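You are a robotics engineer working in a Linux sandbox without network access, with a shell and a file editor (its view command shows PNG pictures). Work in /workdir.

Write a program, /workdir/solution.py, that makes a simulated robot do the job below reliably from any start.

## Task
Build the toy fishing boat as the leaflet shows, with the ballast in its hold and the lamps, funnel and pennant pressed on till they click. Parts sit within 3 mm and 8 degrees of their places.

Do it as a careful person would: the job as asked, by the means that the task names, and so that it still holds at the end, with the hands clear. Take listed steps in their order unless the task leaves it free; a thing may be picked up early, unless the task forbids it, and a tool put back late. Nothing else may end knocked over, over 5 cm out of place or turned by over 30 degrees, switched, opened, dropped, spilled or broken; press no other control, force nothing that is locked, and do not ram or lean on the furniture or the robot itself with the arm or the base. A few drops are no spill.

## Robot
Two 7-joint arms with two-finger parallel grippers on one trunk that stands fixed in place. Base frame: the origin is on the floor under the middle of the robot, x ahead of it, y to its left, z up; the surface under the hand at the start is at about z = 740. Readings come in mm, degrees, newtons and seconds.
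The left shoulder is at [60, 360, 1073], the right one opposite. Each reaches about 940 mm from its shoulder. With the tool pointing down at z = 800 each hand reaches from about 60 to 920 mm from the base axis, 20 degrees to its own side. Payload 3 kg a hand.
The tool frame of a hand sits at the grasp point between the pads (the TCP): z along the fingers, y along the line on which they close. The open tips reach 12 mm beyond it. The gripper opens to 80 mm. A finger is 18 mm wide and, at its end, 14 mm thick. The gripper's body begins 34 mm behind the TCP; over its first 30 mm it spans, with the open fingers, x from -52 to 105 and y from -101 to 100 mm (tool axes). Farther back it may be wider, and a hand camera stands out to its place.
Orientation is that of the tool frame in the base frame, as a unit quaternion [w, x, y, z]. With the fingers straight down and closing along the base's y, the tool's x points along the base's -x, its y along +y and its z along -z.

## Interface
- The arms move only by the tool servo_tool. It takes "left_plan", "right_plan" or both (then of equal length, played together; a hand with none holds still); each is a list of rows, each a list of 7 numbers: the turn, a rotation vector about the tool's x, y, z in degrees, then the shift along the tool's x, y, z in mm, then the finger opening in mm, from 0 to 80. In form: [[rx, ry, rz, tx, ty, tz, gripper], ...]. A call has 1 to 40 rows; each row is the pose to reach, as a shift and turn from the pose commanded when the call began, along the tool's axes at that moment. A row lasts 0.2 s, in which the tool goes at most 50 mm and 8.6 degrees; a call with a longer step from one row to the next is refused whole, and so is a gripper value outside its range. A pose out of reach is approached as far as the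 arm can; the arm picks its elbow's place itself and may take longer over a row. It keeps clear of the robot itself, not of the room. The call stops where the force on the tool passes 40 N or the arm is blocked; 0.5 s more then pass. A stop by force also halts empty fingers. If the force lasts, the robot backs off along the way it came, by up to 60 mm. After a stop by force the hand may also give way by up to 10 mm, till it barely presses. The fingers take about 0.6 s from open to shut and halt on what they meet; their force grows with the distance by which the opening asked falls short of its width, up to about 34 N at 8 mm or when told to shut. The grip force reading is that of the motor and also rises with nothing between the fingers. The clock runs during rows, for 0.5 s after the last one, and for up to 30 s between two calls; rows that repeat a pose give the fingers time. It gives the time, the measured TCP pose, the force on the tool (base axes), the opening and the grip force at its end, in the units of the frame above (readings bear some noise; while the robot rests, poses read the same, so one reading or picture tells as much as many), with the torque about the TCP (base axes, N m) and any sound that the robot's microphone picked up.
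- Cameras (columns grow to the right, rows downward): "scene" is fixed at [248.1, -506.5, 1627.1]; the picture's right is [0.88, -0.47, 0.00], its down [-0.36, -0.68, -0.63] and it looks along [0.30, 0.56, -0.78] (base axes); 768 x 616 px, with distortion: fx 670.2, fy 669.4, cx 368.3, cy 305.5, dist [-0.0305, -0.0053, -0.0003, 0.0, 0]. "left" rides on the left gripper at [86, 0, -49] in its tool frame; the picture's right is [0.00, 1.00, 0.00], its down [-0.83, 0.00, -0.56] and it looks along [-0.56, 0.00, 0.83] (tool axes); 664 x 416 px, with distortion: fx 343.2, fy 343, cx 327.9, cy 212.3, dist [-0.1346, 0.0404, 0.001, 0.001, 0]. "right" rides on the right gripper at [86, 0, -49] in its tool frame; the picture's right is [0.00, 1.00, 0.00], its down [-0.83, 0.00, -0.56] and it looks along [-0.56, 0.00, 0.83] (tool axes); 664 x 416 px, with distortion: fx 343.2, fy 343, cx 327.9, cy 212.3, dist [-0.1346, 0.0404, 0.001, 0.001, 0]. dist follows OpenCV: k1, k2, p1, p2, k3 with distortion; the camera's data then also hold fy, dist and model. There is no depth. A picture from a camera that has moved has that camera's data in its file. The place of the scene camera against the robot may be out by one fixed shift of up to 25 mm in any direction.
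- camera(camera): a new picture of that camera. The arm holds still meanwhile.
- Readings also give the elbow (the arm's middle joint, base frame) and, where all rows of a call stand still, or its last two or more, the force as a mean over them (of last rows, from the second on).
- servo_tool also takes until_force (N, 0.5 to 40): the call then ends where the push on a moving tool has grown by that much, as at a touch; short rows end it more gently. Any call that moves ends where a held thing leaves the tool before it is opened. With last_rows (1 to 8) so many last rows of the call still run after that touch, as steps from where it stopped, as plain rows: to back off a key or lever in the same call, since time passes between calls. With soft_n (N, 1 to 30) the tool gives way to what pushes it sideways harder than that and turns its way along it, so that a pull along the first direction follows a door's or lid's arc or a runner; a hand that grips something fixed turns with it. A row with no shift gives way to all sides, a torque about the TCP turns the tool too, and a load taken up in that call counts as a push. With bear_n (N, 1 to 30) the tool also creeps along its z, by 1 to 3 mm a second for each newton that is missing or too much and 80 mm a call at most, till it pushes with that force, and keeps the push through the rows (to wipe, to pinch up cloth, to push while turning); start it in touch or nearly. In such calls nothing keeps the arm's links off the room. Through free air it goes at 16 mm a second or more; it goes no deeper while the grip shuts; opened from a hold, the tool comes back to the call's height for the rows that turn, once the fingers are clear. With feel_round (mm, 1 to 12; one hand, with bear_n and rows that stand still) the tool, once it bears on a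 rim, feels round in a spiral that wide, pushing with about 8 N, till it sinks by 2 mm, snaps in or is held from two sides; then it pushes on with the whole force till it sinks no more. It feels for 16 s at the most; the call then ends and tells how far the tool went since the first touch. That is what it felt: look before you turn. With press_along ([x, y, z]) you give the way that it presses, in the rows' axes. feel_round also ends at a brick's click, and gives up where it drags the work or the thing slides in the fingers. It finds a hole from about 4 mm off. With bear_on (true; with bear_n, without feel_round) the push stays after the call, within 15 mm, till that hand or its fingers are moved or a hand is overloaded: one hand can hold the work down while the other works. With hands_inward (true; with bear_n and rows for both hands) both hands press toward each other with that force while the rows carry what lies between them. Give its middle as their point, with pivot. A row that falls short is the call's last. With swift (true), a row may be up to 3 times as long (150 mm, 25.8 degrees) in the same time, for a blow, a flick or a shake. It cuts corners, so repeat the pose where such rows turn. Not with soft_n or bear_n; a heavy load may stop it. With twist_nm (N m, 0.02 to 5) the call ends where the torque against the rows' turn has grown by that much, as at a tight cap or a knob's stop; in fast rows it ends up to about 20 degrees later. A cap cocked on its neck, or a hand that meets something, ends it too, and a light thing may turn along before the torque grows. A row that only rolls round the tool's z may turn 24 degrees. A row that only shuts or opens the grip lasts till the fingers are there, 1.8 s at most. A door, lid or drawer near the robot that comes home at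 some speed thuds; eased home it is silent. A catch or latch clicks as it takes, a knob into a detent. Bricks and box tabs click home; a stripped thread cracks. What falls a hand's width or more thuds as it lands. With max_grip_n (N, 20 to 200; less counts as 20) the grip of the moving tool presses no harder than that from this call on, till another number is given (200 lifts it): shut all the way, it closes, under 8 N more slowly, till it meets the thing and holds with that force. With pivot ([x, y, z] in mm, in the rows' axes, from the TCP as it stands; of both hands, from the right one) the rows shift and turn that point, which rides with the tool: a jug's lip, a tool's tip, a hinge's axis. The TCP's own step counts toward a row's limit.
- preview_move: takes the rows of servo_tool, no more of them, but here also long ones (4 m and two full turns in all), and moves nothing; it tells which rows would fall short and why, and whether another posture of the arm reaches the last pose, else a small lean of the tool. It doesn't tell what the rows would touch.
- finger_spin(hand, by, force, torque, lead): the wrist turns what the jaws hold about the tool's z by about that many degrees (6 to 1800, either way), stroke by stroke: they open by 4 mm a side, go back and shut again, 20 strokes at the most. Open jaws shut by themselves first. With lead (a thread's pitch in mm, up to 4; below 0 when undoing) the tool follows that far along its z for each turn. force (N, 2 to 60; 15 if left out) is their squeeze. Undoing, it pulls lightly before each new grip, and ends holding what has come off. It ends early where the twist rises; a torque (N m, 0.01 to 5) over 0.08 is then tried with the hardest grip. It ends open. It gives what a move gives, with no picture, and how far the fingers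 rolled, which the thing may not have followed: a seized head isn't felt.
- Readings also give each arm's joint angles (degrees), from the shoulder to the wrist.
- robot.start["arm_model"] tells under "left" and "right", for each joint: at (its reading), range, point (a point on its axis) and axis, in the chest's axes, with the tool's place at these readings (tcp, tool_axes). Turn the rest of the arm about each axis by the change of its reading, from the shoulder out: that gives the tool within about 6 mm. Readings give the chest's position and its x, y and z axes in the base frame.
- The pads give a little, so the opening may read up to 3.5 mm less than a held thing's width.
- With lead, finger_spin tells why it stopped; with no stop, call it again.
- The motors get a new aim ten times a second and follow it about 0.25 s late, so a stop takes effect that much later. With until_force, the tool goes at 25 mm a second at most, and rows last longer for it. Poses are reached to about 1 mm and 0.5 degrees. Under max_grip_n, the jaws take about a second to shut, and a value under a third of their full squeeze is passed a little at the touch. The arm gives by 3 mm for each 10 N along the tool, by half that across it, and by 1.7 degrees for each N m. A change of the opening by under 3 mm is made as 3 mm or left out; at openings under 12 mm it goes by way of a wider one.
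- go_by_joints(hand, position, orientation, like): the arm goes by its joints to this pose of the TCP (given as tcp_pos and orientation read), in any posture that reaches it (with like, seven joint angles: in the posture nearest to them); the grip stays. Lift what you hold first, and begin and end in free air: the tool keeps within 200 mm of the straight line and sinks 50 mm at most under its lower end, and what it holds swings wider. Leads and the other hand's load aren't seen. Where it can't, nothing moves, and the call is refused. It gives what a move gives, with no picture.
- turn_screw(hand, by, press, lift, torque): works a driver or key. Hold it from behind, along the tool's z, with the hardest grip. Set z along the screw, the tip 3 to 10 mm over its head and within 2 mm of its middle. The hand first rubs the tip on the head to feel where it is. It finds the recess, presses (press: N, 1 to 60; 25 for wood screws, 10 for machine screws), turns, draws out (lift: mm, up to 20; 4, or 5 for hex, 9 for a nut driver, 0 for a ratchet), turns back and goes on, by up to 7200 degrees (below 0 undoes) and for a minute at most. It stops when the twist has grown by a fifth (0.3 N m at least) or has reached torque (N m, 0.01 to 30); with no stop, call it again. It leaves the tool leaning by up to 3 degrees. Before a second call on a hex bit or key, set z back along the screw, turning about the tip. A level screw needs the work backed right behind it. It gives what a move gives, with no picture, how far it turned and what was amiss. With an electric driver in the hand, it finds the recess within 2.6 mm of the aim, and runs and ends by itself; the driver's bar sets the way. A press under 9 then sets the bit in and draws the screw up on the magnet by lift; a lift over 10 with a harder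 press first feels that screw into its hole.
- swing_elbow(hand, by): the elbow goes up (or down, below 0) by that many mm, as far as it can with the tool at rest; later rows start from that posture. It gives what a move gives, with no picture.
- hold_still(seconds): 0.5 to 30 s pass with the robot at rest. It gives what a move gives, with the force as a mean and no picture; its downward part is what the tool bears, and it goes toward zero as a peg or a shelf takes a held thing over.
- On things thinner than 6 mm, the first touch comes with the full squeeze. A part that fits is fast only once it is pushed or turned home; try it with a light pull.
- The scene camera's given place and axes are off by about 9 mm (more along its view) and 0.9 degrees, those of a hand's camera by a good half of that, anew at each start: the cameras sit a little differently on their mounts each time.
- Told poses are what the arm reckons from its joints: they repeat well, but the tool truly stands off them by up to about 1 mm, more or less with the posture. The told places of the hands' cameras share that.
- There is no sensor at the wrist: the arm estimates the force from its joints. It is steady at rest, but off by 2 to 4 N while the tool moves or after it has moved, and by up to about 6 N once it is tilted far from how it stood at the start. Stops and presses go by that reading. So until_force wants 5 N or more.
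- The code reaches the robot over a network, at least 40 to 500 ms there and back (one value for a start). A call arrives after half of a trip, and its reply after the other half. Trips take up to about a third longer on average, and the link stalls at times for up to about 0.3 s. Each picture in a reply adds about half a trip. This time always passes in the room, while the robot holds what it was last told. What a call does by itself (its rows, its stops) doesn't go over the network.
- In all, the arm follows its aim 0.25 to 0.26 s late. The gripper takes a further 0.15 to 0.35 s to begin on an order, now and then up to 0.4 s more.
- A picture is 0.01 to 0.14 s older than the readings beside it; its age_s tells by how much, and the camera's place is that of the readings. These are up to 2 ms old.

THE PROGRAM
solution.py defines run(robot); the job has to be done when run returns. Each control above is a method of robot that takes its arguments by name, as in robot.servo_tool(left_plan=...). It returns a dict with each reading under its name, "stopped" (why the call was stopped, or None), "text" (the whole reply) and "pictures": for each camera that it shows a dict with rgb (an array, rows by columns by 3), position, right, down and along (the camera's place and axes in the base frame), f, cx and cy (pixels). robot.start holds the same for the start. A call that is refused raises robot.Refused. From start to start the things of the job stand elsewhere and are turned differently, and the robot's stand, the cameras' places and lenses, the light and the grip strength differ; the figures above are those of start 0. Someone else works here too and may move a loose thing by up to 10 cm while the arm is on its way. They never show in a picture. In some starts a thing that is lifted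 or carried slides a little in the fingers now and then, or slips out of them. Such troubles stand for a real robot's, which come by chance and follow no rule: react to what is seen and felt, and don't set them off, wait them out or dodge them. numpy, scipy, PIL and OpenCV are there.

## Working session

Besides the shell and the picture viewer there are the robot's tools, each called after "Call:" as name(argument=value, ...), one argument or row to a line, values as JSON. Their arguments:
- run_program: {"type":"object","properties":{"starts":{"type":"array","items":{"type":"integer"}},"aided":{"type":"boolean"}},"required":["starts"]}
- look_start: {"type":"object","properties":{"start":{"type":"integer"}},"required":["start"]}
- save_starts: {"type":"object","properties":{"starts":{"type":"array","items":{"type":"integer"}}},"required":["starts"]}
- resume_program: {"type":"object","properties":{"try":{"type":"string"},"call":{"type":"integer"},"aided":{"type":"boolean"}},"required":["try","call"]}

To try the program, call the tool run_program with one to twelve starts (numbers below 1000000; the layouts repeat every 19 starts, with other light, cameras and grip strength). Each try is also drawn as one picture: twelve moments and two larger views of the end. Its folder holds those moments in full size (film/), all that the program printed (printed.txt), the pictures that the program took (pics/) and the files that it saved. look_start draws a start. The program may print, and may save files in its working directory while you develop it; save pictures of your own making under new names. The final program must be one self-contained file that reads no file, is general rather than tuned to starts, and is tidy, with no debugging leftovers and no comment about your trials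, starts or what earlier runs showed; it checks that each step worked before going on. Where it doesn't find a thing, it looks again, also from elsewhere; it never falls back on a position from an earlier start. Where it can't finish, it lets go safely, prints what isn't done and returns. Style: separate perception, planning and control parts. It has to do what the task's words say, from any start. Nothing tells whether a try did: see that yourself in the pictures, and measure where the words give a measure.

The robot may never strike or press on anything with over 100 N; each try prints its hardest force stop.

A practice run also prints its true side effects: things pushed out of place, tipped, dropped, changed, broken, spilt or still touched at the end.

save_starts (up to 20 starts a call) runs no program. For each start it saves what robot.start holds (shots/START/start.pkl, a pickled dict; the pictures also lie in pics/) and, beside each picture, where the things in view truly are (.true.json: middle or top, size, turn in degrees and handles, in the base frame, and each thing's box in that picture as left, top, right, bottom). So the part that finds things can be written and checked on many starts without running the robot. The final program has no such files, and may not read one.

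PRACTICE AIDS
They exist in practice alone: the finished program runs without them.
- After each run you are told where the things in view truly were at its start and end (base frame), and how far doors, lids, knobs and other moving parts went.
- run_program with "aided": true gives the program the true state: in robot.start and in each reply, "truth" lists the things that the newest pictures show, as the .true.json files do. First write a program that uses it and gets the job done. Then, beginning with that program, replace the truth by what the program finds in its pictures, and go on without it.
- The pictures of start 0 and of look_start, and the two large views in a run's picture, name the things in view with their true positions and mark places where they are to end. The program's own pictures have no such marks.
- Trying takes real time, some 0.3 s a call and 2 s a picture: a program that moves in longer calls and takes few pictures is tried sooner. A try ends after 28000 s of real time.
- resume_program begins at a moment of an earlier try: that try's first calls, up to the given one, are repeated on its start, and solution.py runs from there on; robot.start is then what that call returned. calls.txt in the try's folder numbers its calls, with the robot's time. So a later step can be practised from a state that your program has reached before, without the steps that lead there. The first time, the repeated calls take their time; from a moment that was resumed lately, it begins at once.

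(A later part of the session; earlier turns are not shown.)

```bash
cd /workdir && cat src/3_perception.py
```

```text
# ======================================================================================
# Perception
# ======================================================================================

HULL, STAND, BLOCK, LEAFLET, PAGE = hull_shape(), stand_shape(), block_shape(), leaflet_shape(), page_shape()
COLOUR_RANGES = np.array(list(PALETTE.values()), np.float32)
NEIGHBOURS = np.array([(x, y, 0) for x, y in product((0, -1, 1), repeat=2)], float)
SURE = 0.5      # the least merit of a sighting that is believed
CAMERA_MOUNT = pose((85.9, 0, -48.8), rot('y', -34.22) @ rot('z', 90))


def finger_shape(opening):
    """Both fingers in the tool's frame."""
    fingers = Shape(50.0)
    for side in (-1, 1):
        def section(inner, outer, z):
            return rectangle(18, outer - inner, z, (0, side * (opening + inner + outer) / 2))
        fingers.add([section(1.4, 21, -9), section(1.4, 15, 12)], 'black', edges=False)
        fingers.add([section(14, 42, -40), section(1.4, 21, -9)], 'white', edges=False)
    return fingers


@dataclass(eq=False)
class Camera:
    """What is learnt about a hand camera: how far it sits off its told place, and its colour cast."""
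    error: np.ndarray = field(default_factory=lambda: np.zeros(6))
    cast: np.ndarray = None


class View:
    """A hand camera's picture, with the means to look up points of the room in it."""

    def __init__(self, picture, camera, opening):
        u, _, vt = np.linalg.svd(np.array([picture['right'], picture['down'], picture['along']]).T)
        self.camera, self.told = camera, pose(picture['position'], u @ vt)
        self.tool = self.told @ inv(CAMERA_MOUNT)
        self.rgb = np.asarray(picture['rgb'], np.uint8)
        self.size = np.array(self.rgb.shape[1::-1])
        self.focus = np.array([picture['f'], picture.get('fy', picture['f'])])
        self.centre = np.array([picture['cx'], picture['cy']])
        self.lens = picture.get('dist', (0, 0, 0, 0, 0))
        self.fingers = moved_solids(self.tool, finger_shape(opening).solids)
        self.light = cv2.GaussianBlur(255 * (self.rgb.astype(np.float32) / 255) ** 2.2, (0, 0), 0.6)
        self.tones = self._against_table()

    def _against_table(self):
        """Each pixel's hue, saturation and brightness, measured against the table around it."""
        red, green, blue = np.log(cv2.GaussianBlur(self.rgb.astype(np.float32), (0, 0), 0.8) + 16).transpose(2, 0, 1)
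        tones = np.dstack([red - green, blue - green, (red + green + blue) / 3])
        coarse = cv2.resize(tones, None, fx=0.125, fy=0.125, interpolation=cv2.INTER_AREA)
        clear_rows = int(0.72 * len(coarse))
        if self.camera.cast is None:
            casts = coarse[:clear_rows, :, :2].reshape(-1, 2)
            self.camera.cast = casts[cKDTree(casts).query_ball_point(casts, 0.015, return_length=True).argmax()]
        grey = norm(coarse[..., :2] - self.camera.cast, axis=2) < 0.03
        grey[clear_rows:] = False
        usual = np.r_[self.camera.cast, np.median(coarse[grey, 2] if grey.any() else coarse[..., 2])]
        grey = (grey & (abs(coarse[..., 2] - usual[2]) < 0.3)).astype(np.float32)[..., None]
        local = cv2.GaussianBlur((coarse - usual) * grey, (0, 0), 7) / (cv2.GaussianBlur(grey, (0, 0), 7)[..., None] + 0.05)
        tones -= cv2.resize((local + usual).astype(np.float32), tuple(self.size))
        return np.dstack([np.degrees(np.arctan2(tones[..., 1], tones[..., 0])), np.hypot(tones[..., 0], tones[..., 1]),
                          tones[..., 2]]).astype(np.float16)

    def match(self, pixels, colours):
        """How well the pixels fit the colours (indices into the palette), from 0 to 1."""
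        column, row = np.moveaxis(np.clip(np.rint(pixels), 0, self.size - 1).astype(int), -1, 0)
        hue, saturation, brightness = np.moveaxis(self.tones[row, column].astype(np.float32), -1, 0)
        (hue_low, hue_high), (low, high), (dark, bright) = np.moveaxis(COLOUR_RANGES[colours], (-2, -1), (0, 1))
        hue_margin = np.where(hue_high - hue_low < 360, (hue_high - hue_low) / 2 - abs(wrap(hue - (hue_low + hue_high) / 2)), 99)
        margins = (hue_margin / 10, (saturation - low) / (0.6 * abs(low)), (high - saturation) / (0.6 * high),
                   (brightness - dark) / 0.2, (bright - brightness) / 0.2)
        return np.clip(0.5 + np.min(margins, 0), 0, 1)

    @property
    def frame(self):
        return self.told @ twist(self.camera.error)

    @property
    def eye(self):
        return self.frame[:3, 3]

    def project(self, local):
        """The pixels of points in the camera's frame, and which of them are in the picture."""
        depth = np.maximum(local[..., 2], 1)
        x, y = local[..., 0] / depth, local[..., 1] / depth
        r2 = np.minimum(x * x + y * y, 4)
        k1, k2, p1, p2, k3 = self.lens
        scale = 1 + r2 * (k1 + r2 * (k2 + r2 * k3))
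        bent = np.stack([x * scale + 2 * p1 * x * y + p2 * (r2 + 2 * x * x),
                         y * scale + p1 * (r2 + 2 * y * y) + 2 * p2 * x * y], -1)
        pixels = bent * self.focus + self.centre
        return pixels, (depth > 20) & (r2 < 2.3) & (pixels > 4).all(-1) & (pixels < self.size - 5).all(-1)

    def pixels(self, points, blockers=None):
        """The pixels of points in the room, and which of them show."""
        pixels, shown = self.project(apply(inv(self.frame), points))
        if blockers is not None:
            shown[shown] = ~hidden(self.fingers + blockers, self.eye, points[shown], -1.0)
        return pixels, shown

    def nearest_edges(self, pixels, normals, reach, wooden):
        """How far along each normal the likeliest edge lies, in pixels, and how distinct it is."""
        steps = np.arange(-reach - 1, reach + 1.01, 0.5)
        lines = pixels[:, None] + normals[:, None] * steps[:, None]
        beside = (normals[:, ::-1] * [1, -1])[:, None]
        profile = sum(cv2.remap(self.light, (lines + k * beside).astype(np.float32), None, cv2.INTER_CUBIC,
                                borderMode=cv2.BORDER_REPLICATE) for k in (-1, 0, 1)) / 3
        red, blue = profile[wooden, :, :1], profile[wooden, :, 2:]
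        profile[wooden] = np.maximum(red - blue, 0.15 * red)
        slope = norm(profile[:, 2:] - profile[:, :-2], axis=2)
        contrast = slope / (2.2 * ((abs(profile[:, 1:-1]).max(2) + 3) / 255) ** 0.545)
        distinct = np.where(contrast > 5, contrast / (contrast + 15), 0)[:, 1:-1]
        peaks = (slope[:, 1:-1] >= slope[:, :-2]) & (slope[:, 1:-1] > slope[:, 2:])
        merit = peaks * distinct * np.exp(-(steps[2:-2] / reach) ** 2)
        rows, best = np.arange(len(pixels)), merit.argmax(1)
        a, b, c = (slope[rows, best + k] for k in range(3))
        fraction = np.clip(0.5 * (a - c) / np.minimum(a - 2 * b + c, -1e-6), -0.5, 0.5)
        return steps[best + 2] + fraction / 2, (peaks * distinct)[rows, best]


def edge_evidence(view, frame, shape, placed, blockers, reach):
    """For the shape's edges that show: points, pixels per mm of shift, pixels to go, weights."""
    edges, _ = shape.visible_edges(apply(inv(placed), frame[:3, 3]))
    points = apply(placed, edges[:, :3])
    local = apply(inv(frame), points)
    pixels, shown = view.project(local)
    shown[shown] = ~hidden(view.fingers + blockers, frame[:3, 3], points[shown], -1.0)
    if not shown.any():
        return np.zeros((0, 3)), np.zeros((0, 3)), np.zeros(0), np.zeros(0)
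    edges, points, local, pixels = edges[shown], points[shown], local[shown], pixels[shown]
    slopes = np.stack([(view.project(local + 0.01 * axis)[0] - pixels) / 0.01 for axis in frame[:3, :3]], -1)
    along = np.einsum('nij,nj->ni', slopes, edges[:, 3:6] @ placed[:3, :3].T)
    normals = unit(along)[:, ::-1] * [1, -1]
    offsets, weights = view.nearest_edges(pixels, normals, reach, edges[:, 13] > 0)
    seen_length = np.minimum(norm(along, axis=1) * shape.spacing / 2, 1)
    return points, np.einsum('ni,nij->nj', normals, slopes), offsets, weights * seen_length


def leverage(points, slopes, frame):
    """How a shift and turn in the frame's axes moves the points across their edges."""
    return np.c_[slopes @ frame[:3, :3], np.radians(np.cross(points - frame[:3, 3], slopes) @ frame[:3, :3])]


def fit(shape, start, views, spread, blockers, pivot=None, reaches=(5, 3, 2, 1.5), calibrate=False):
    """Moves the shape till its edges lie on those of the pictures.

    spread tells how far it may shift and turn in the pivot's axes. With calibrate, the cameras' errors are
    fitted too. Gives the pose and the share of its edges that were found.
    """
    pivot = pose(start[:3, 3]) if pivot is None else pivot
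    cameras = list(dict.fromkeys(view.camera for view in views)) if calibrate else []
    spreads = np.array([spread] + [(5, 5, 5, 0.6, 0.6, 0.6)] * len(cameras)
                       + [(0.3, 0.3, 0.3, 0.04, 0.04, 0.04) if len(views) > 2 else (0.05,) * 3 + (0.01,) * 3] * len(views))
    state = np.array([np.zeros(6)] + [camera.error for camera in cameras] + [np.zeros(6)] * len(views))
    stiffness, first_view, found = 1 / spreads.ravel() ** 2, 1 + len(cameras), 0.0
    for reach in reaches:
        placed = pivot @ twist(state[0]) @ inv(pivot) @ start
        rows, gaps, weights = [], [], []
        for i, view in enumerate(views):
            frame = view.frame @ twist(state[first_view + i])
            points, slopes, gap, weight = edge_evidence(view, frame, shape, placed, blockers, reach)
            row = np.zeros((len(points),) + state.shape)
            row[:, 0] = leverage(points, slopes, pose(state[0, :3] @ pivot[:3, :3].T) @ pivot)
            row[:, first_view + i] = -leverage(points, slopes, frame)
            if calibrate:
                row[:, 1 + cameras.index(view.camera)] = row[:, first_view + i]
            rows.append(row.reshape(len(points), state.size)), gaps.append(gap), weights.append(weight)
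        rows, gaps, weights = np.concatenate(rows), np.concatenate(gaps), np.concatenate(weights)
        if len(gaps) < 8:
            return placed, 0.0
        step = np.zeros(state.size)
        for softness in (0.6, 0.4, 0.3, 0.25, 0.25):
            trust = weights / (1 + ((gaps - rows @ step) / (softness * reach)) ** 2) ** 2
            step = np.linalg.solve(rows.T @ (rows * trust[:, None]) + np.diag(stiffness),
                                   rows.T @ (trust * gaps) - stiffness * state.ravel())
        state += step.reshape(state.shape)
        for camera, error in zip(cameras, state[1:]):
            camera.error = error.copy()
        found = np.mean((abs(gaps - rows @ step) < 0.8) & (weights > 0))
    return pivot @ twist(state[0]) @ inv(pivot) @ start, found


def spread_out(start, middle, shifts, yaws):
    """The pose turned by every yaw about an upright through its own point, and moved by every shift."""
    middle = apply(start, middle)
    poses = np.array([[pose(middle, rot('z', yaw)) @ pose(-middle) @ start] * len(shifts) for yaw in yaws])
    poses[..., :3, 3] += shifts
    return poses


def colour_gain(shape, poses, views, most=160):
    """For each pose, how much of the shape's image has the right colours, less what has not."""
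    skin = shape.skin[::1 + len(shape.skin) // most]
    colours = skin[:, 6].astype(int)
    axes = np.swapaxes(poses[..., :3, :3], -1, -2)
    points, normals = skin[:, :3] @ axes + poses[..., None, :3, 3], skin[:, 3:6] @ axes
    gain = 0
    for view in views:
        pixels, shown = view.pixels(points)
        facing = np.maximum((unit(view.eye - points) * normals).sum(-1), 0)
        gain = gain + shown * facing * (view.match(pixels, colours) - 0.35)
    return gain @ np.bincount(colours)[colours] ** -0.5


def climb(shape, start, middle, views, reach, swing):
    """The pose near the start where the colours fit best, sought in ever smaller shifts and yaws."""
    for scale in (1, 1, 0.5, 0.5, 0.25, 0.12):
        near = spread_out(start, middle, NEIGHBOURS * reach * scale, np.unique([0, -swing * scale, swing * scale]))
        start = near.reshape(-1, 4, 4)[colour_gain(shape, near, views).argmax()]
    return start


def likeness(shape, placed, views, blockers, colour=None):
    """How well the shape's image has its colours, and its surroundings lack this colour, from 0 to 1."""
    inside, outside = [np.zeros((0, 2))], [np.zeros(0)]
    for view in views:
        eye = apply(inv(placed), view.eye)
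        skin, facing = shape.visible_skin(eye)
        pixels, shown = view.pixels(apply(placed, skin[:, :3]), blockers)
        lit = 0.4 + 0.6 * np.maximum(skin[:, 3:6] @ placed[2, :3], 0)
        inside.append(np.c_[view.match(pixels, skin[:, 6].astype(int)), facing * lit][shown])
        if colour:
            edges, bounding = shape.visible_edges(eye)
            rim = edges[bounding]
            side = unit(np.cross(rim[:, 3:6], eye - rim[:, :3]))
            beside = rim[:, :3] + 3.5 * side * np.sign((side * (rim[:, 6:9] + rim[:, 9:12])).sum(1))[:, None]
            beside = beside[~hidden(shape.solids, eye, 2 * beside - eye)]
            pixels, shown = view.pixels(apply(placed, beside), blockers)
            outside.append(view.match(pixels[shown], COLOURS.index(colour)))
    inside, outside = np.concatenate(inside), np.concatenate(outside)
    return inside[:, 0] @ inside[:, 1] / (inside[:, 1].sum() + 2) * (1 - outside.sum() / (len(outside) + 2))


def views_of(point, views, blockers, most=3):
    """The nearest views that show a point."""
    seeing = [view for view in views if view.pixels(np.array([point]), blockers)[1][0]]
    return sorted(seeing, key=lambda view: norm(view.eye - point))[:most]


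def colour_map(colour, views, area, floor, height, cell, blockers):
    """A level grid of points over the area, and how well each has the colour where no known thing is seen."""
    x, y = np.meshgrid(np.arange(*area[0], cell), np.arange(*area[1], cell), indexing='ij')
    points = np.stack([x, y, np.full(x.shape, height)], -1)
    looked = [view.pixels(points) for view in views]
    matches = np.array([view.match(pixels, COLOURS.index(colour)) * shown for view, (pixels, shown) in zip(views, looked)])
    likely, result = matches.max(0) > 0.3, np.zeros(x.shape, np.float32)
    rays = [(points[likely] - view.eye) * (view.eye[2] - floor - 2) / (view.eye[2] - height) for view in views]
    shown = np.array([view.pixels(view.eye + ray, blockers)[1] for view, ray in zip(views, rays)])
    result[likely] = (matches[:, likely] * shown).sum(0) / (shown.sum(0) + 0.3)
    return points, result


def likely_spots(points, patch, size, most=6):
    """The places where a colour map has a patch of this size, each with how much it stands out."""
    cells = size / norm(points[1, 0] - points[0, 0])
    inner, outer = (cv2.GaussianBlur(patch, (0, 0), k * cells, borderType=cv2.BORDER_REPLICATE) for k in (0.3, 0.9))
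    merit, spots = inner - outer, []
    while len(spots) < most and merit.max() > 0.03:
        spots.append((points.reshape(-1, 3)[merit.argmax()], merit.max()))
        merit[norm(points - spots[-1][0], axis=2) < size] = 0
    return spots


@dataclass
class Sighting:
    pose: np.ndarray
    edges: float = 0.0      # the share of its edges that were found
    colours: float = 0.0    # how well its colours fit

    @property
    def merit(self):
        return np.sqrt(self.edges * self.colours)


def best_of(sightings):
    return max(sightings, key=lambda sighting: sighting.merit)


def settle(shape, guess, views, blockers, colour=None, reach=5.0, lean=0.2):
    """Fits a thing that rests on a level surface, from up to reach pixels off, and judges the result."""
    placed, found = fit(shape, guess, views, (reach, reach, 1, lean, lean, 15), blockers,
                        pose(apply(guess, shape.middle)), np.geomspace(reach, 1.5, 2 + int(np.sqrt(reach) + 0.5)))
    return Sighting(placed, found, likeness(shape, placed, views, blockers, colour))


def search(shape, colour, rests, turns, views, area, blockers):
    """The best sighting of a shape in an area. Each rest is a pose that it may have there, but for place and yaw."""
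    patch, guesses, best = shape.skin[shape.skin[:, 6] == COLOURS.index(colour)], [], Sighting(np.eye(4))
    for rest in rests:
        middle = np.average(patch[:, :3], 0, np.maximum(patch[:, 3:6] @ rest[2, :3], 0.05))
        size = np.sqrt(np.prod(np.ptp(apply(rest, patch[:, :3]), axis=0)[:2]))
        alike = turns if rest[2, 2] > 0.9 else 1
        yaws = np.arange(0, 360 / alike, 15) if alike else np.zeros(1)
        floor, height = apply(rest, shape.corners)[:, 2].min(), apply(rest, middle)[2]
        for spot, merit in likely_spots(*colour_map(colour, views, area, floor, height, max(3, size / 12), blockers), size):
            near = views_of(spot, views, blockers)
            if near:
                poses = spread_out(pose(spot - apply(rest, middle)) @ rest, middle, NEIGHBOURS * 0.2 * size, yaws)
                gains = colour_gain(shape, poses, near) / (len(near) + 0.5)
                guesses.append((merit * gains.max(), poses.reshape(-1, 4, 4)[gains.argmax()], middle, size, alike, near))
    for _, start, middle, size, alike, near in sorted(guesses, key=lambda guess: -guess[0])[:3 + len(rests)]:
        start = climb(shape, start, middle, near, 0.12 * size, 8 * bool(alike))
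        found = [settle(shape, start, near, blockers, colour, 4 + size / 10)]
        if alike in (1, 2):
            other_way = spread_out(found[0].pose, shape.middle, NEIGHBOURS[:1], [180 / alike])[0, 0]
            found.append(settle(shape, other_way, near, blockers, colour, 4 + size / 10))
        best = best_of([best] + found)
        if best.merit > 0.76:
            break
    return best


def find_leaflet(views):
    shifts = [(x, y, 0) for x, y in product(range(660, 1040, 20), range(-400, 450, 40))]
    poses = spread_out(pose(TABLE_Z * UP), np.zeros(3), shifts, range(-20, 21, 5))
    gains = colour_gain(PAGE, poses, views)
    starts = [climb(PAGE, poses[i, gains[i].argmax()], np.zeros(3), views, 12, 2) for i in np.argsort(-gains.max(1))[:3]]
    return settle(PAGE, best_of(settle(PAGE, start, views, [], reach=16) for start in starts).pose, views, [], reach=12)


def find_clutter(views, blockers):
    """Points that fill the space over whatever is neither table nor a known thing."""
    x, y = np.meshgrid(np.arange(480, 1200, 8.0), np.arange(-900, 900, 8.0), indexing='ij')
    ground = np.stack([x, y, np.full(x.shape, TABLE_Z)], -1)
    seen, bare = np.zeros(x.shape), np.zeros(x.shape)
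    for view in views:
        pixels, shown = view.pixels(ground, blockers)
        seen, bare = seen + shown, np.maximum(bare, shown * view.match(pixels, COLOURS.index('table')))
    taken = cv2.morphologyEx(np.uint8((seen > 0) & (bare < 0.3)), cv2.MORPH_OPEN, np.ones((6, 6)))
    rim = ground[(taken > cv2.erode(taken, np.ones((3, 3))))]
    return (rim[:, None] + np.arange(0, 260, 16)[:, None] * UP).reshape(-1, 3)


def find_in_hand(part, hold, view):
    """The part's pose in the tool's frame, sought from where it was gripped and from where it may have slid."""
    def attempt(slide, swing, looseness):
        spread = np.array([1.0, 0.5, 0.5, 0.5, 1.5, 1.0]) * [looseness, 1, looseness, 1, 2 * looseness, 1]
        start = pose(-slide * UP) @ view.tool @ pose(axes=rot('y', swing)) @ hold
        placed, found = fit(part.shape, start, [view], spread, [], view.tool, (10, 6, 4, 2.5, 1.5))
        return Sighting(inv(view.tool) @ placed, found, likeness(part.shape, placed, [view], []))

    best = attempt(0, 0, 1)
    if best.merit < 0.72:
        slid = best_of(attempt(slide, swing, 3) for slide, swing in product((0, 3, 6, 9), (0, -8, 8)))
        best = slid if slid.merit > best.merit + 0.03 else best
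    return best


def around(point, reach):
    return (point[0] - reach, point[0] + reach), (point[1] - reach, point[1] + reach)


class Scene:
    """What is known of the things in the room."""
    AREA = ((270, 1020), (-640, 700))

    def __init__(self):
        self.fixed = {}     # the hull, the leaflet and the mast's block: their poses by their shapes
        self.loose = {}     # the poses of loose parts
        self.fitted = {}    # the poses of fitted parts, on the hull
        self.clutter = np.zeros((0, 3))

    @property
    def hull(self):
        return self.fixed[HULL]

    def things(self, without=None):
        things = list(self.fixed.items()) + ([(STAND, self.hull)] if HULL in self.fixed else [])
        things += [(part.shape, placed) for part, placed in self.loose.items()]
        things += [(part.shape, self.hull @ placed) for part, placed in self.fitted.items()]
        return [(shape, placed) for shape, placed in things if shape is not without]

    def blockers(self, without=None):
        return [solid for shape, placed in self.things(without) for solid in moved_solids(placed, shape.solids)]

    def obstacles(self, without=None):
        """Points on everything that stands about, each with the room to be added to it."""
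        clouds = [(apply(placed, shape.cloud), 10 * (shape is LEAFLET)) for shape, placed in self.things(without)]
        return np.vstack([np.c_[cloud, np.full(len(cloud), room)] for cloud, room in clouds + [(self.clutter, 8)]])

    def seat(self, part):
        if part.on_mast:
            return self.hull @ self.fitted[self.mast] @ pose(part.seat)
        return self.hull @ pose(part.seat)

    @property
    def mast(self):
        return next(part for part in self.fitted if part.name == 'mast')

    def find_hull(self, views):
        hull = search(HULL, 'wood', [pose((TABLE_Z + DECK_HEIGHT) * UP)], 1, views, self.AREA, [])
        leaflet = find_leaflet(views)
        self.fixed.update({shape: found.pose for shape, found in ((HULL, hull), (LEAFLET, leaflet)) if found.merit > 0.3})
        return HULL in self.fixed

    def calibrate(self, views):
        """Learns how the cameras sit on their mounts from many views of the hull."""
        self.fixed[HULL], found = fit(HULL, self.hull, views, (8, 8, 0.7, 0.1, 0.1, 3), [],
                                      reaches=(16, 10, 6, 4, 3, 2, 1.5, 1.5), calibrate=True)
        return found > 0.5

    def take_stock(self, parts, views):
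        """Finds the parts, the larger ones first so that they aren't taken for smaller ones."""
        self.find_block(views, self.AREA)
        for part in sorted(parts, key=lambda part: -len(part.shape.skin) * part.shape.spacing ** 2):
            self.find(part, views, self.AREA)
        self.clutter = find_clutter(views, self.blockers())

    def find_block(self, views, area):
        block = search(BLOCK, 'wood', [pose(TABLE_Z * UP)], 4, views, area, self.blockers(BLOCK))
        if block.merit > SURE:
            self.fixed[BLOCK] = block.pose

    def find(self, part, views, area):
        """Searches an area of the table for a loose part, and notes its pose if it is there."""
        rests = [raised(rest, TABLE_Z) for rest in part.rests]
        if part.name == 'mast':
            self.find_block(views, area)
            rests[0] = raised(rests[0], BLOCK_FLOOR)
        found = search(part.shape, part.colour, rests, part.turns, views, area, self.blockers(part.shape))
        if found.merit > SURE:
            self.loose[part] = found.pose
        return found.merit > SURE

    def confirm(self, part, views):
        """Refines a loose part's pose; tells whether the newest view shows it there."""
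        blockers = self.blockers(part.shape)
        found = settle(part.shape, self.loose[part], views, blockers, part.colour, 8, 2 if part.name == 'mast' else 0.3)
        newest = settle(part.shape, found.pose, views[-1:], blockers, part.colour, 2)
        if newest.merit > SURE or newest.edges > 0.65:
            self.loose[part] = found.pose
            return True
        return False

    def refresh(self, view):
        """Follows up the loose parts that aren't where this view should show them."""
        for part, placed in list(self.loose.items()):
            middle, blockers = apply(placed, part.shape.middle), self.blockers(part.shape)
            if view.pixels(apply(placed, part.shape.corners), blockers)[1].mean() > 0.7:
                if likeness(part.shape, placed, [view], blockers) < 0.25:
                    self.find(part, [view], around(middle, 150))

    def track_hull(self, views):
        """Refines the hull's pose, and the mast's on it, as these views show them."""
        hull, found = fit(HULL, self.hull, views, (2, 2, 1, 0.2, 0.2, 0.5), self.blockers(HULL), reaches=(6, 4, 2.5, 1.5))
        if found > 0.4:
            self.fixed[HULL] = hull
        return found > 0.4

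    def check_fitted(self, part, placed, views):
        """The sighting of a part near this pose on the boat."""
        blockers = self.blockers(part.shape)
        placed, found = fit(part.shape, placed, views, (2, 2, 1, 2, 2, 4), blockers, reaches=(6, 4, 2.5, 1.5))
        return Sighting(placed, found, likeness(part.shape, placed, views, blockers))
```

```bash
cd /workdir && cat src/4_planning.py; cat t7.py t8.py dev_common.py
```

```text
# ======================================================================================
# Planning
# ======================================================================================

SIDES = {'left': 1, 'right': -1}
LOOK_HEIGHTS = (105.0, 35.0)    # how far from a part the hand stops to look at it
GAPS = (14.0, 8.0, 3.6)         # how much wider than a part the fingers open, if there is room


class Kinematics:
    """One arm's joints, from the robot's model of it."""

    def __init__(self, model, chest):
        self.at, self.limits = np.array(model['at']), np.array(model['range']).T
        self.points, self.axes = apply(chest, model['point']), unit(np.array(model['axis']) @ chest[:3, :3].T)
        self.tool = chest @ pose(model['tcp'], np.array(model['tool_axes']).T)
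        self.natural = np.array([0.0, 10, 0, 115, 0, 60, -45])

    def forward(self, joints):
        """For each row of joint angles: the tool's pose, and each joint's point and axis."""
        frames, points, axes = np.tile(np.eye(4), (len(joints), 1, 1)), [], []
        for point, axis, angles in zip(self.points, self.axes, np.radians(joints - self.at).T[..., None, None]):
            points.append(frames[:, :3, :3] @ point + frames[:, :3, 3]), axes.append(frames[:, :3, :3] @ axis)
            screw = np.zeros((4, 4))
            screw[:3, :3] = [[0, -axis[2], axis[1]], [axis[2], 0, -axis[0]], [-axis[1], axis[0], 0]]
            screw[:3, 3] = -screw[:3, :3] @ point
            frames = frames @ (np.eye(4) + np.sin(angles) * screw + (1 - np.cos(angles)) * (screw @ screw))
        return frames @ self.tool, np.stack(points, 1), np.stack(axes, 1)

    def step(self, joints, goals, eagerness):
        """Joint angles nearer to the goals, and how far off they were."""
        tools, points, axes = self.forward(joints)
        error = np.c_[(goals[:, :3, 3] - tools[:, :3, 3]) / 5, turn_of(goals[:, :3, :3] @ tools[:, :3, :3].swapaxes(1, 2))]
        levers = np.concatenate([np.radians(np.cross(axes, tools[:, None, :3, 3] - points)) / 5, axes], 2)
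        eager = levers * eagerness[:, None]
        change = (eager @ np.linalg.solve(levers.swapaxes(1, 2) @ eager + 0.002 * np.eye(6), error[..., None]))[..., 0]
        return joints + change / np.maximum(1, abs(change[:, :6]).max(1, keepdims=True) / 25), norm(error, axis=1)

    def strain(self, joints):
        """A cost for being near the joints' limits, the stretched arm and the straight wrist; inf beyond them."""
        low, high = np.maximum(self.limits[0] + 5, [-999, -999, -999, 16, -999, 14, -999]), self.limits[1] - 5
        room = np.minimum(joints - low, high - joints)
        return np.where(room.min(1) > 0, (np.maximum(1 - room / [20, 15, 20, 25, 30, 15, 25], 0) ** 2).sum(1) * 4, np.inf)

    def solve(self, goals):
        """Natural postures for the tool's poses, and their strain."""
        joints = np.tile(self.natural, (len(goals), 1))
        for _ in range(20):
            joints, error = self.step(joints, goals, np.array([1, 1, 0.5, 1, 1, 1, 20]))
            joints[:, 3:] = np.clip(joints[:, 3:], [8, -170, 5, -999], [178, 170, 180, 999])
        joints[:, 6] = self.natural[6] + wrap(joints[:, 6] - self.natural[6])
        return joints, np.where(error < 0.5, self.strain(joints), np.inf)

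    def follow(self, path, joints):
        """The postures that the arm goes through on a path, and the greatest strain on it."""
        postures, joints, worst = [], np.array([joints], float), 0
        for tool in path:
            for _ in range(3):
                joints, error = self.step(joints, tool[None], np.array([1, 1, 1, 1, 1, 1, 2]))
            postures.append(joints[0])
            worst = max(worst, error[0])
        postures = np.array(postures)
        return postures, self.strain(postures[len(path) // 4:]).max() if worst < 1 else np.inf

    def balls(self, joints):
        """Balls that cover forearm and wrist, as rows of middle and radius."""
        tools, points, axes = self.forward(joints)
        elbow, wrist, flange = points[:, 3], points[:, 5], tools[:, :3, 3] - 207 * tools[:, :3, 2]
        middles = [(elbow + share * (wrist - elbow), 62) for share in np.linspace(0, 1, 9)]
        middles += [(wrist + 30 * side * axes[:, 5], 58) for side in (-1, 1)] + [((wrist + flange) / 2, 52)]
        middles += [(tools[:, :3, 3] - back * tools[:, :3, 2], 50) for back in (125, 165, 207, 260)]
        return np.vstack([np.c_[middle, np.full(len(middle), radius)] for middle, radius in middles])


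def hand_boxes(shut, opened):
    """The hand's half at y > 0, its fingers swept between two openings: ranges of x, y and z, and room to keep."""
    a, b = shut / 2, opened / 2
    return np.array([(-9, 9, a, b + 14, 7, 12, 0.6), (-9, 9, a, b + 14, -8, 7, 0.8), (-9, 9, a + 2, b + 20, -18, -8, 1.2),
                     (-10, 10, a + 8, b + 26, -34, -18, 1.5), (-19, 19, -1, 101, -62, -34, 2.5),
                     (-22, 22, -1, 101, -105, -62, 3), (-32, 32, -1, 92, -147, -105, 5), (-52, -19, -1, 17, -80, -45, 3),
                     (20, 82, -1, 6, -95, -66, 4), (73, 96, -1, 15, -80, -48.5, 3), (96, 106, -1, 15, -74, -59, 4)])


class Surroundings:
    """Tells how much room there is between the robot and a cloud of obstacles over the table."""
    PLENTY = 25.0

    def __init__(self, obstacles, caution=1.0):
        self.points, self.extra, self.caution = obstacles[:, :3], obstacles[:, 3] * caution, caution
        self.tree = cKDTree(self.points)

    def for_hand(self, tool, shut, opened):
        """The room of each of the hand's boxes."""
        boxes = hand_boxes(shut, opened)
        middles, halves = (boxes[:, 1:6:2] + boxes[:, 0:6:2]) / 2, (boxes[:, 1:6:2] - boxes[:, 0:6:2]) / 2
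        near = np.array(self.tree.query_ball_point(apply(tool, (0, 0, -70)), 150, return_sorted=False), int)
        local = (self.points[near] - tool[:3, 3]) @ tool[:3, :3]
        local[:, 1] = abs(local[:, 1])
        close = (local[:, 2] < 12 + self.PLENTY) & (local[:, 0] > -85) & ((local[:, 1] < 50) | (abs(local[:, 0]) < 60))
        gaps = norm(np.maximum(abs(local[close, None] - middles) - halves, 0), axis=2) - self.extra[near[close], None]
        up = np.array([tool[2, 0], -abs(tool[2, 1]), tool[2, 2]])
        heights = tool[2, 3] + middles @ up - halves @ abs(up) - TABLE_Z
        return np.minimum((gaps - boxes[:, 6]).min(0, initial=self.PLENTY), heights - boxes[:, 6])

    def for_balls(self, balls):
        distances, nearest = self.tree.query(balls[:, :3], distance_upper_bound=balls[:, 3].max() + 2 * self.PLENTY)
        gaps = np.minimum(distances - np.r_[self.extra, 0][nearest], balls[:, 2] - TABLE_Z) - balls[:, 3]
        return gaps.min(initial=self.PLENTY)


@dataclass(eq=False)
class Move:
    """One pick and put."""
    side: str
    part: Part
    grip: Grip
    hold: np.ndarray            # the part's pose in the tool's frame
    start: np.ndarray           # the part's poses before and after
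    cost: float
    goal: np.ndarray = None
    final: bool = False

    @property
    def pick(self):
        return self.start @ inv(self.hold)

    @property
    def put(self):
        return self.goal @ inv(self.hold)

    @property
    def approach(self):
        """Poses that the hand passes near the pick, or near the put once that is chosen: the nearest first."""
        if self.goal is None:
            return [backed(self.pick, distance) for distance in (0, 12, 35, 70, LOOK_HEIGHTS[0])]
        heights = np.linspace(0, 50 + self.part.lead * self.final, 5)
        return [backed(self.put, distance) for distance in (0, 20, 50)] + [raised(self.put, h) for h in heights[1:]]


def backed(tool, distance):
    return tool @ pose((0, 0, -distance))


def upright(placed):
    return placed[2, 2] > 0.9


def picks(part, placed, tilts, skews=(0,)):
    """The ways to take a part where it rests. Fingers that come askew will turn a round, lying part."""
    bottom = max(apply(placed, part.shape.corners)[:, 2].min(), TABLE_Z) + 1.5
    for rank, grip in enumerate(part.grips):
        point, line = apply(placed, grip.point), placed[:3, :3] @ (grip.across or grip.around)
        if abs(line[2]) < 0.3:
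            yaws = heading(line) + np.array([90, 270] if grip.across else [0, 180])
            slants = [(0, 0), (0, -10), (0, 10)] if upright(placed) else [(skew, 0) for skew in skews]
        elif abs(line[2]) > 0.9 and not grip.across:
            yaws, slants = heading(placed[:3, 0]) + np.arange(0, 360, 15), [(0, 0)]
        else:
            continue
        for yaw, tilt, (skew, roll) in product(yaws, tilts, slants[:1] if grip.across else slants):
            axes = rot('z', yaw) @ rot('x', roll) @ aim(0, tilt)
            lowest = abs(axes[2]) @ (9, (grip.width + GAPS[1]) / 2 + 14, 12)
            lift = max(0, bottom + grip.floor * upright(placed) + lowest - point[2])
            if lift * abs(axes[2, 2]) < 10 and lift * abs(axes[2, 0]) < 7.2:
                start = pose(point, rot('z', skew)) @ pose(-point) @ placed
                hold = inv(pose(point + lift * UP, axes)) @ placed
                for side in SIDES:
                    yield Move(side, part, grip, hold, start, 0.3 * rank + abs(roll) / 15 + abs(skew) / 8), tilt


def split(tool):
    """A tool pose as place, lean from straight down (a rotation vector) and yaw."""
    lean = unit(np.cross(-UP, tool[:3, 2])) * angle_between(-UP, tool[:3, 2])
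    return np.r_[tool[:3, 3], lean, heading((turn(-lean) @ tool[:3, :3] @ DOWN)[:, 0])]


def through(stations, step=30.0):
    """Tool poses along straight legs between stations, which are given as split() gives them."""
    path = []
    for a, b in zip(stations, stations[1:]):
        rows = int(np.ceil(max(norm((b - a)[:3]) / step, (norm((b - a)[3:6]) + abs(b[6] - a[6])) / 7)))
        path += [pose(v[:3], turn(v[3:6]) @ aim(v[6])) for v in np.linspace(a, b, rows + 1)[1:]]
    return path


class Planner:
    """Chooses how to move a part, and the hand's way through the air."""

    def __init__(self, kinematics, scene):
        self.kinematics, self.scene = kinematics, scene

    @staticmethod
    def parking(side):
        return pose((370, 420 * SIDES[side], 1100), aim(0))

    def surroundings(self, side, without=None, caution=1.0):
        other = self.parking('left' if side == 'right' else 'right')
        hand = list(product(range(-50, 110, 30), range(-100, 101, 25), range(-300, 20, 30)))
        hand = np.c_[apply(other, hand), np.full(len(hand), 15)]
        return Surroundings(np.r_[self.scene.obstacles(without), hand], caution)

    def next_move(self, part):
        """The move that fits the part, or else the first of those that make that possible."""
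        for caution in (1.0, 0.3):
            rooms = {side: self.surroundings(side, part.shape, caution) for side in SIDES}
            move = self.first_move(part, self.scene.loose[part], rooms)
            if move:
                return move
        return None

    def first_move(self, part, placed, rooms, may_shift=True):
        """Fits an upright part and stands up a lying one; shifts it first where that is much the easier way."""
        best = self.completed(self.fittings(part, placed, rooms) if upright(placed) else self.erections(part, placed, rooms), rooms)
        if may_shift and (best is None or best.cost > (10 if upright(placed) else 18)):
            shift = self.completed(self.shifts(part, placed, rooms), rooms)
            if shift and (best is None or shift.cost < best.cost):
                return shift
        return best

    def completed(self, moves, rooms):
        """The first of the moves from which the rest can be done, with the cost of that rest."""
        for move in islice(moves, 6):
            if move.final:
                return move
            erected = upright(move.goal) and not upright(move.start)
            after = self.first_move(move.part, stood_up(move.goal) if erected else move.goal, rooms, False)
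            if after:
                return replace(move, cost=move.cost + after.cost + 2)
        return None

    def fittings(self, part, placed, rooms):
        yaws = np.arange(0, 360, 360 / (part.turns or 24))
        goals = [(self.scene.seat(part) @ pose(axes=rot('z', yaw)), 0) for yaw in yaws]
        moves = [replace(move, final=True, cost=move.cost + abs(tilt) / 9)
                 for move, tilt in picks(part, placed, (0, 12, -12, 24, -24))]
        return self.cheapest(moves, lambda move: goals, rooms)

    def erections(self, part, placed, rooms):
        """Moves that stand a lying part up: the fingers turn it, and it drops the last few degrees."""
        spots = self.spots(part, placed)

        def goals(move):
            erect = np.degrees(np.arctan2(move.hold[0, 2], -move.hold[2, 2]))
            tilts = [(erect - np.sign(erect) * short, short ** 2 / 90) for short in range(0, 21, 4)]
            return [(on_table(part, aim(yaw, tilt) @ move.hold[:3, :3], spot), cost + detour)
                    for (tilt, cost), (spot, detour), yaw in product(tilts, spots, range(0, 360, 30)) if -34 < tilt < 53]

        moves = [move for move, _ in picks(part, placed, (-33, -29, -24, 40, 46, 51)) if abs(move.hold[1, 2]) < 0.2]
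        return self.cheapest(moves, goals, rooms)

    def shifts(self, part, placed, rooms):
        """Moves that lay a part, as it rests, where it is easier to reach. The mast stands only in its block."""
        goals = [(on_table(part, rot('z', yaw) @ placed[:3, :3], spot), detour)
                 for (spot, detour), yaw in product(self.spots(part, placed), range(0, 360, 45))]
        moves = [replace(move, cost=move.cost + abs(tilt) / 12)
                 for move, tilt in picks(part, placed, (0, 15, -15, 30, -30, 42), (0, -12, 12, -24, 24))]
        return self.cheapest([] if part.name == 'mast' and upright(placed) else moves, lambda move: goals, rooms)

    def spots(self, part, placed):
        """A few free places on the table that are in easy reach, each with a cost."""
        grid = np.array(list(product(range(380, 640, 35), self.scene.hull[1, 3] + np.arange(-420, 421, 35))))
        room = cKDTree(self.scene.obstacles(part.shape)[::3, :2]).query(grid)[0] - norm(part.shape.corners[:, :2], axis=1).max()
        ways = norm(grid - placed[:2, 3], axis=1) + norm(grid - self.scene.seat(part)[:2, 3], axis=1)
        costs = ways / 400 + np.maximum(130 - room, 0) / 30 + np.maximum(430 - grid[:, 0], 0) / 60
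        costs, chosen = np.where(room > 35, costs, np.inf), []
        while len(chosen) < 4 and costs.min() < np.inf:
            chosen.append((grid[costs.argmin()], costs.min()))
            costs[norm(grid - chosen[-1][0], axis=1) < 110] = np.inf
        return [(spot, cost - chosen[0][1]) for spot, cost in chosen]

    def cheapest(self, moves, goals, rooms):
        """Whole moves that the arms can make, the cheapest first; picks are given their goals as they come up."""
        queue, order, expanded = [], count(), set()

        def enter(batch):
            for side, kinematics in self.kinematics.items():
                own = [move for move in batch if move.side == side]
                if own:
                    joints, strains = kinematics.solve(np.array([move.approach[i] for move in own for i in (0, -1)]))
                    for move, postures, strain in zip(own, joints.reshape(-1, 2, 7), strains.reshape(-1, 2) @ (0.7, 0.3)):
                        heappush(queue, (move.cost + strain, next(order), move, postures))

        enter(moves)
        while queue and queue[0][0] < np.inf:
            cost, _, move, postures = heappop(queue)
            spins = move.part.turns == 0 and upright(move.start)
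            kind = (move.side, move.grip, tuple((move.hold[:3, 2] if spins else move.hold.ravel()).round(1)))
            if move.goal is None and kind in expanded:
                continue
            if postures is not None:
                heappush(queue, (cost + self.tightness(move, postures, rooms[move.side]), next(order), move, None))
            elif move.goal is None:
                expanded.add(kind)
                enter([replace(move, goal=goal, cost=cost + extra) for goal, extra in goals(move)])
            else:
                yield replace(move, cost=cost)

    def tightness(self, move, postures, room):
        """A cost for little room at the move's pick or put and on the way there; inf if there is none."""
        width, passed = move.grip.width, move.approach
        opened = width + (GAPS[2] if move.goal is not None and move.final and move.part.seat[2] < -10 else GAPS[1])
        least = np.r_[room.for_hand(passed[0], width, opened), room.for_balls(self.kinematics[move.side].balls(postures))]
        least[-1] -= 8 * room.caution
        for tool in passed[1:]:
            if least.min() > 0:
                least[:-1] = np.minimum(least[:-1], room.for_hand(tool, width, opened))
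        if least.min() > 0 and move.goal is None:
            own = Surroundings(np.c_[apply(move.start, move.part.shape.cloud), np.zeros(len(move.part.shape.cloud))])
            least = least * min(own.for_hand(tool, width + 3, opened).min() > 0 for tool in passed[:3])
        if least.min() <= 0:
            return np.inf
        return 3 * max(1 - least[1:4].min() / 4, 0) ** 2 + 4 * max(1 - least[4:].min() / 10, 0) ** 2

    def opening(self, side, part, tool, width):
        """How wide the fingers may open around a part here."""
        room = self.surroundings(side, part.shape, 0.3)
        gap = next((gap for gap in GAPS if min(room.for_hand(backed(tool, distance), width, width + gap)[1:4].min()
                                               for distance in (0, 15, 35)) > gap / 10), GAPS[-1])
        return min(80.0, width + gap)

    def route(self, side, start, joints, goal, opening, load=None):
        """A path through the air, as low as leaves room; load is the points of a held part in the tool's frame."""
        kinematics, room, found = self.kinematics[side], self.surroundings(side), []

        def room_at(tool):
            least = room.for_hand(tool, 0, opening).min()
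            return least if load is None else min(least, room.for_balls(np.c_[apply(tool, load), np.zeros(len(load))]))

        wanted = min(18, room_at(start) - 1, room_at(goal) - 1)
        first, last = split(start), split(goal)
        short_way = wrap(last[6] - first[6])
        for winding in (short_way, short_way - 360 * np.sign(short_way)):
            last[6] = first[6] + winding
            for rise, pull in ((0, 0), (35, 0), (70, 0), (35, 70), (110, 0), (80, 130), (150, 70), (200, 150)):
                tops = [np.r_[end[:2] + pull * unit(kinematics.points[0, :2] - end[:2]), max(first[2], last[2]) + rise, end[3:]]
                        for end in (first, last)]
                path = through([first] + tops + [last]) or [goal]
                postures, strain = kinematics.follow(path, joints)
                if not kinematics.limits[0, 6] < postures[-1, 6] < kinematics.limits[1, 6]:
                    break
                if strain < np.inf:
                    least = min([room.for_balls(kinematics.balls(postures))] + [room_at(tool) for tool in path])
                    if least >= wanted:
                        return path
                    found.append((least, path))
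        least, path = max(found, key=lambda option: option[0], default=(0, None))
        return path if least > min(wanted, 4) else None


def on_table(part, axes, spot):
    """The part's pose with these axes when it touches the table, its middle over the spot."""
    return pose(np.r_[spot - (axes @ part.shape.middle)[:2], TABLE_Z - (part.shape.corners @ axes[2]).min()], axes)


def stood_up(leaning):
    """How a part comes to stand when it is let go with a slight lean."""
    righted = turn(-split(leaning @ pose(axes=DOWN))[3:6]) @ leaning[:3, :3]
    return pose(np.r_[leaning[:2, 3], TABLE_Z], righted)


from dev_common import *
B=load(); K=B.kit(); cal=pickle.load(open('dev/cal.pkl','rb')); P=pickle.load(open('dev/poses.pkl','rb'))
def yt(T):
    return f"y{B.heading(-T[:3,0]):.0f} t{np.degrees(np.arcsin(T[2,0])):.0f}"
for st in map(int,sys.argv[1:]):
    s0=pickle.load(open(f'shots/{st}/start.pkl','rb')); chest=B.pose(s0['chest position'],np.array(s0['chest axes']).T)
    kin={s:B.Kinematics(s0['arm_model'][s],chest) for s in B.SIDES}; t=P[st]['truth']
    sc=B.Scene(); sc.fixed[B.HULL]=cal[st][0]
    sc.fixed[B.LEAFLET]=B.pose(np.r_[t['leaflet']['centre'][:2],740],B.rot('z',t['leaflet']['yaw']+90))@B.pose((-96.5,0,0))
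    sc.fixed[B.BLOCK]=B.pose(np.r_[t['mast block']['centre'][:2],740],B.rot('z',t['mast block']['yaw']))
    for p in K: sc.loose[p]=P[st][p.name]
    S=[s for s in pickle.load(open(f'data/s{st}.pkl','rb')) if s['tag']=='survey']; V,cams=views_of(B,S,st); sc.clutter=B.find_clutter(V,sc.blockers())
    pl=B.Planner(kin,sc); print('start',st,len(sc.clutter))
    for p in K:
        out=[]; t0=time.time()
        for k in range(4):
            m=pl.next_move(p)
            if m is None: out.append('NONE '+str(sc.loose[p][:3,3].round())); break
            out.append(f"{m.side[0]} {m.cost:.1f} w{m.grip.width:.0f} [{yt(m.pick)} > {yt(m.put)}{'' if m.final else m.goal[:2,3].round()}]")
            if m.final: break
            sc.loose[p]=B.stood_up(m.goal) if B.upright(m.goal) else m.goal
        del sc.loose[p]; sc.fitted[p]=np.linalg.inv(sc.hull)@sc.seat(p)
        print('  ',p.name[:9].ljust(9),' '.join(out),f'{time.time()-t0:.1f}s')
from dev_common import *
B=load(); K=B.kit(); cal=pickle.load(open('dev/cal.pkl','rb')); P=pickle.load(open('dev/poses.pkl','rb'))
def yt(T): return f"y{B.heading(-T[:3,0]):.0f} t{np.degrees(np.arcsin(T[2,0])):.0f}"
def setup(st,name):
    s0=pickle.load(open(f'shots/{st}/start.pkl','rb')); chest=B.pose(s0['chest position'],np.array(s0['chest axes']).T)
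    kin={s:B.Kinematics(s0['arm_model'][s],chest) for s in B.SIDES}; t=P[st]['truth']
    sc=B.Scene(); sc.fixed[B.HULL]=cal[st][0]
    sc.fixed[B.LEAFLET]=B.pose(np.r_[t['leaflet']['centre'][:2],740],B.rot('z',t['leaflet']['yaw']+90))@B.pose((-96.5,0,0))
    sc.fixed[B.BLOCK]=B.pose(np.r_[t['mast block']['centre'][:2],740],B.rot('z',t['mast block']['yaw']))
    for p in K: sc.loose[p]=P[st][p.name]
    for p in K:
        if p.name==name: break
        del sc.loose[p]; sc.fitted[p]=np.linalg.inv(sc.hull)@sc.seat(p)
    pl=B.Planner(kin,sc); pl.rooms={s:pl.surroundings(s,p.shape) for s in B.SIDES}; pl.known={}
    return pl,sc,p
def report(pl,moves,n=14):
    seen=set(); rows=[]
    for m in moves:
        for role,tool in(('pick',m.pick),('fit' if m.final else 'put',m.put)):
            key=(m.side,role,m.grip.width,tuple(tool[:3].round(1).ravel()))
            if key in seen: continue
            seen.add(key); rows.append((m,role,tool))
    for role in('pick','put','fit'):
        R=[r for r in rows if r[1]==role]; out=[]
        for m,_,tool in R[:300]:
            ap=pl.approach(role,m,tool); q,s=pl.kinematics[m.side].solve(np.array([ap[0],ap[-1]])); room=pl.rooms[m.side]; w=m.grip.width
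            if s.max()==np.inf: continue
            own=np.c_[B.apply(m.start,m.part.shape.cloud),np.zeros(len(m.part.shape.cloud))]
            out.append(f"{m.side[0]} w{w} {yt(tool)} z{tool[2,3]:.1f} s{s.max():.1f} arm{room.for_balls(pl.kinematics[m.side].balls(q))-10:.0f} hand{min(room.for_hand(a,w,w+8,False) for a in ap):.1f}"+(f" own{min(B.Surroundings(own).for_hand(B.backed(tool,d),w+3,w+8,False) for d in(0,12,25)):.1f}" if role=='pick' else ''))
        if R: print(role,len(R),len(out),' | '.join(out[::max(1,len(out)//n)]))
if __name__=='__main__':
  for st,n,k in((0,'funnel','erections'),(0,'pennant','erections'),(3,'roof','fittings'),(3,'roof','shifts'),(3,'starboard lamp','shifts'),(0,'deck house','fittings')):
    pl,sc,p=setup(st,n); print('==',st,n,k); report(pl,getattr(pl,k)(p,sc.loose[p]),8)
import os
os.environ['OMP_NUM_THREADS']=os.environ['OPENBLAS_NUM_THREADS']='1'
import sys,pickle,time,json
import numpy as np, cv2
np.set_printoptions(suppress=True,linewidth=220,precision=2)
import glob
def load(n=9):
    src=''.join(open(f).read() for f in sorted(glob.glob('/workdir/src/[0-9]_*.py'))[:n])
    import os; open(f'/workdir/dev/boat{os.getpid()}.tmp','w').write(src); os.replace(f'/workdir/dev/boat{os.getpid()}.tmp','/workdir/dev/boat.py'); sys.dont_write_bytecode=True; sys.path.insert(0,'/workdir/dev'); import boat; return boat
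NAMES={'ballast':'ballast weight','lifebuoy':'toy lifebuoy','funnel':'ship funnel','roof':'wheelhouse roof'}
def true_pose(B,part,t):
    c=np.array(t['centre']); 
    if t['tilt']<45: T=B.pose(c,B.rot('z',t['yaw']))
    elif part.name=='pennant':
        R=part.rests[1][:3,:3]; R=B.rot('z',t['yaw']-B.heading(R[:,0]))@R; T=B.pose(c,R)
    else:
        R=part.rests[1][:3,:3]; R=B.rot('z',t['yaw']-B.heading(R[:,2]))@R; T=B.pose(c,R)
    return T@B.pose(-part.shape.middle)

def views_of(B,S,start,cams=None):
    if cams is None:
        cal=pickle.load(open('/workdir/dev/cal.pkl','rb'))[start]
        cams={'left':B.Camera(cal[1]),'right':B.Camera(cal[2])}
    return [B.View(s['pic'],cams[s['side']],s['o'][s['side']+'_width']) for s in S],cams
def overlay(B,v,items,scale=2,crop=None,pad=15,gam=1.0):
    U=[]
    for shape,T in items:
        e,_=shape.visible_edges(B.apply(np.linalg.inv(T),v.eye)); uv,ok=v.pixels(B.apply(T,e[:,:3]),[]); U.append(uv[ok])
    uv=np.concatenate(U)
    if crop is None and len(uv): crop=(int(max(0,uv[:,0].min()-pad)),int(max(0,uv[:,1].min()-pad)),int(min(664,uv[:,0].max()+pad)),int(min(416,uv[:,1].max()+pad)))
    if crop is None or crop=='all': crop=(0,0,664,416)
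    im=(255*(v.rgb[crop[1]:crop[3],crop[0]:crop[2],::-1]/255)**gam).astype(np.uint8)
    im=cv2.resize(im,None,fx=scale,fy=scale,interpolation=cv2.INTER_CUBIC if scale>1 else cv2.INTER_AREA)
    for p in (uv-crop[:2]+.5)*scale-.5: cv2.circle(im,(int(p[0]*16),int(p[1]*16)),12,(255,0,255),-1,cv2.LINE_AA,4)
    return im
```

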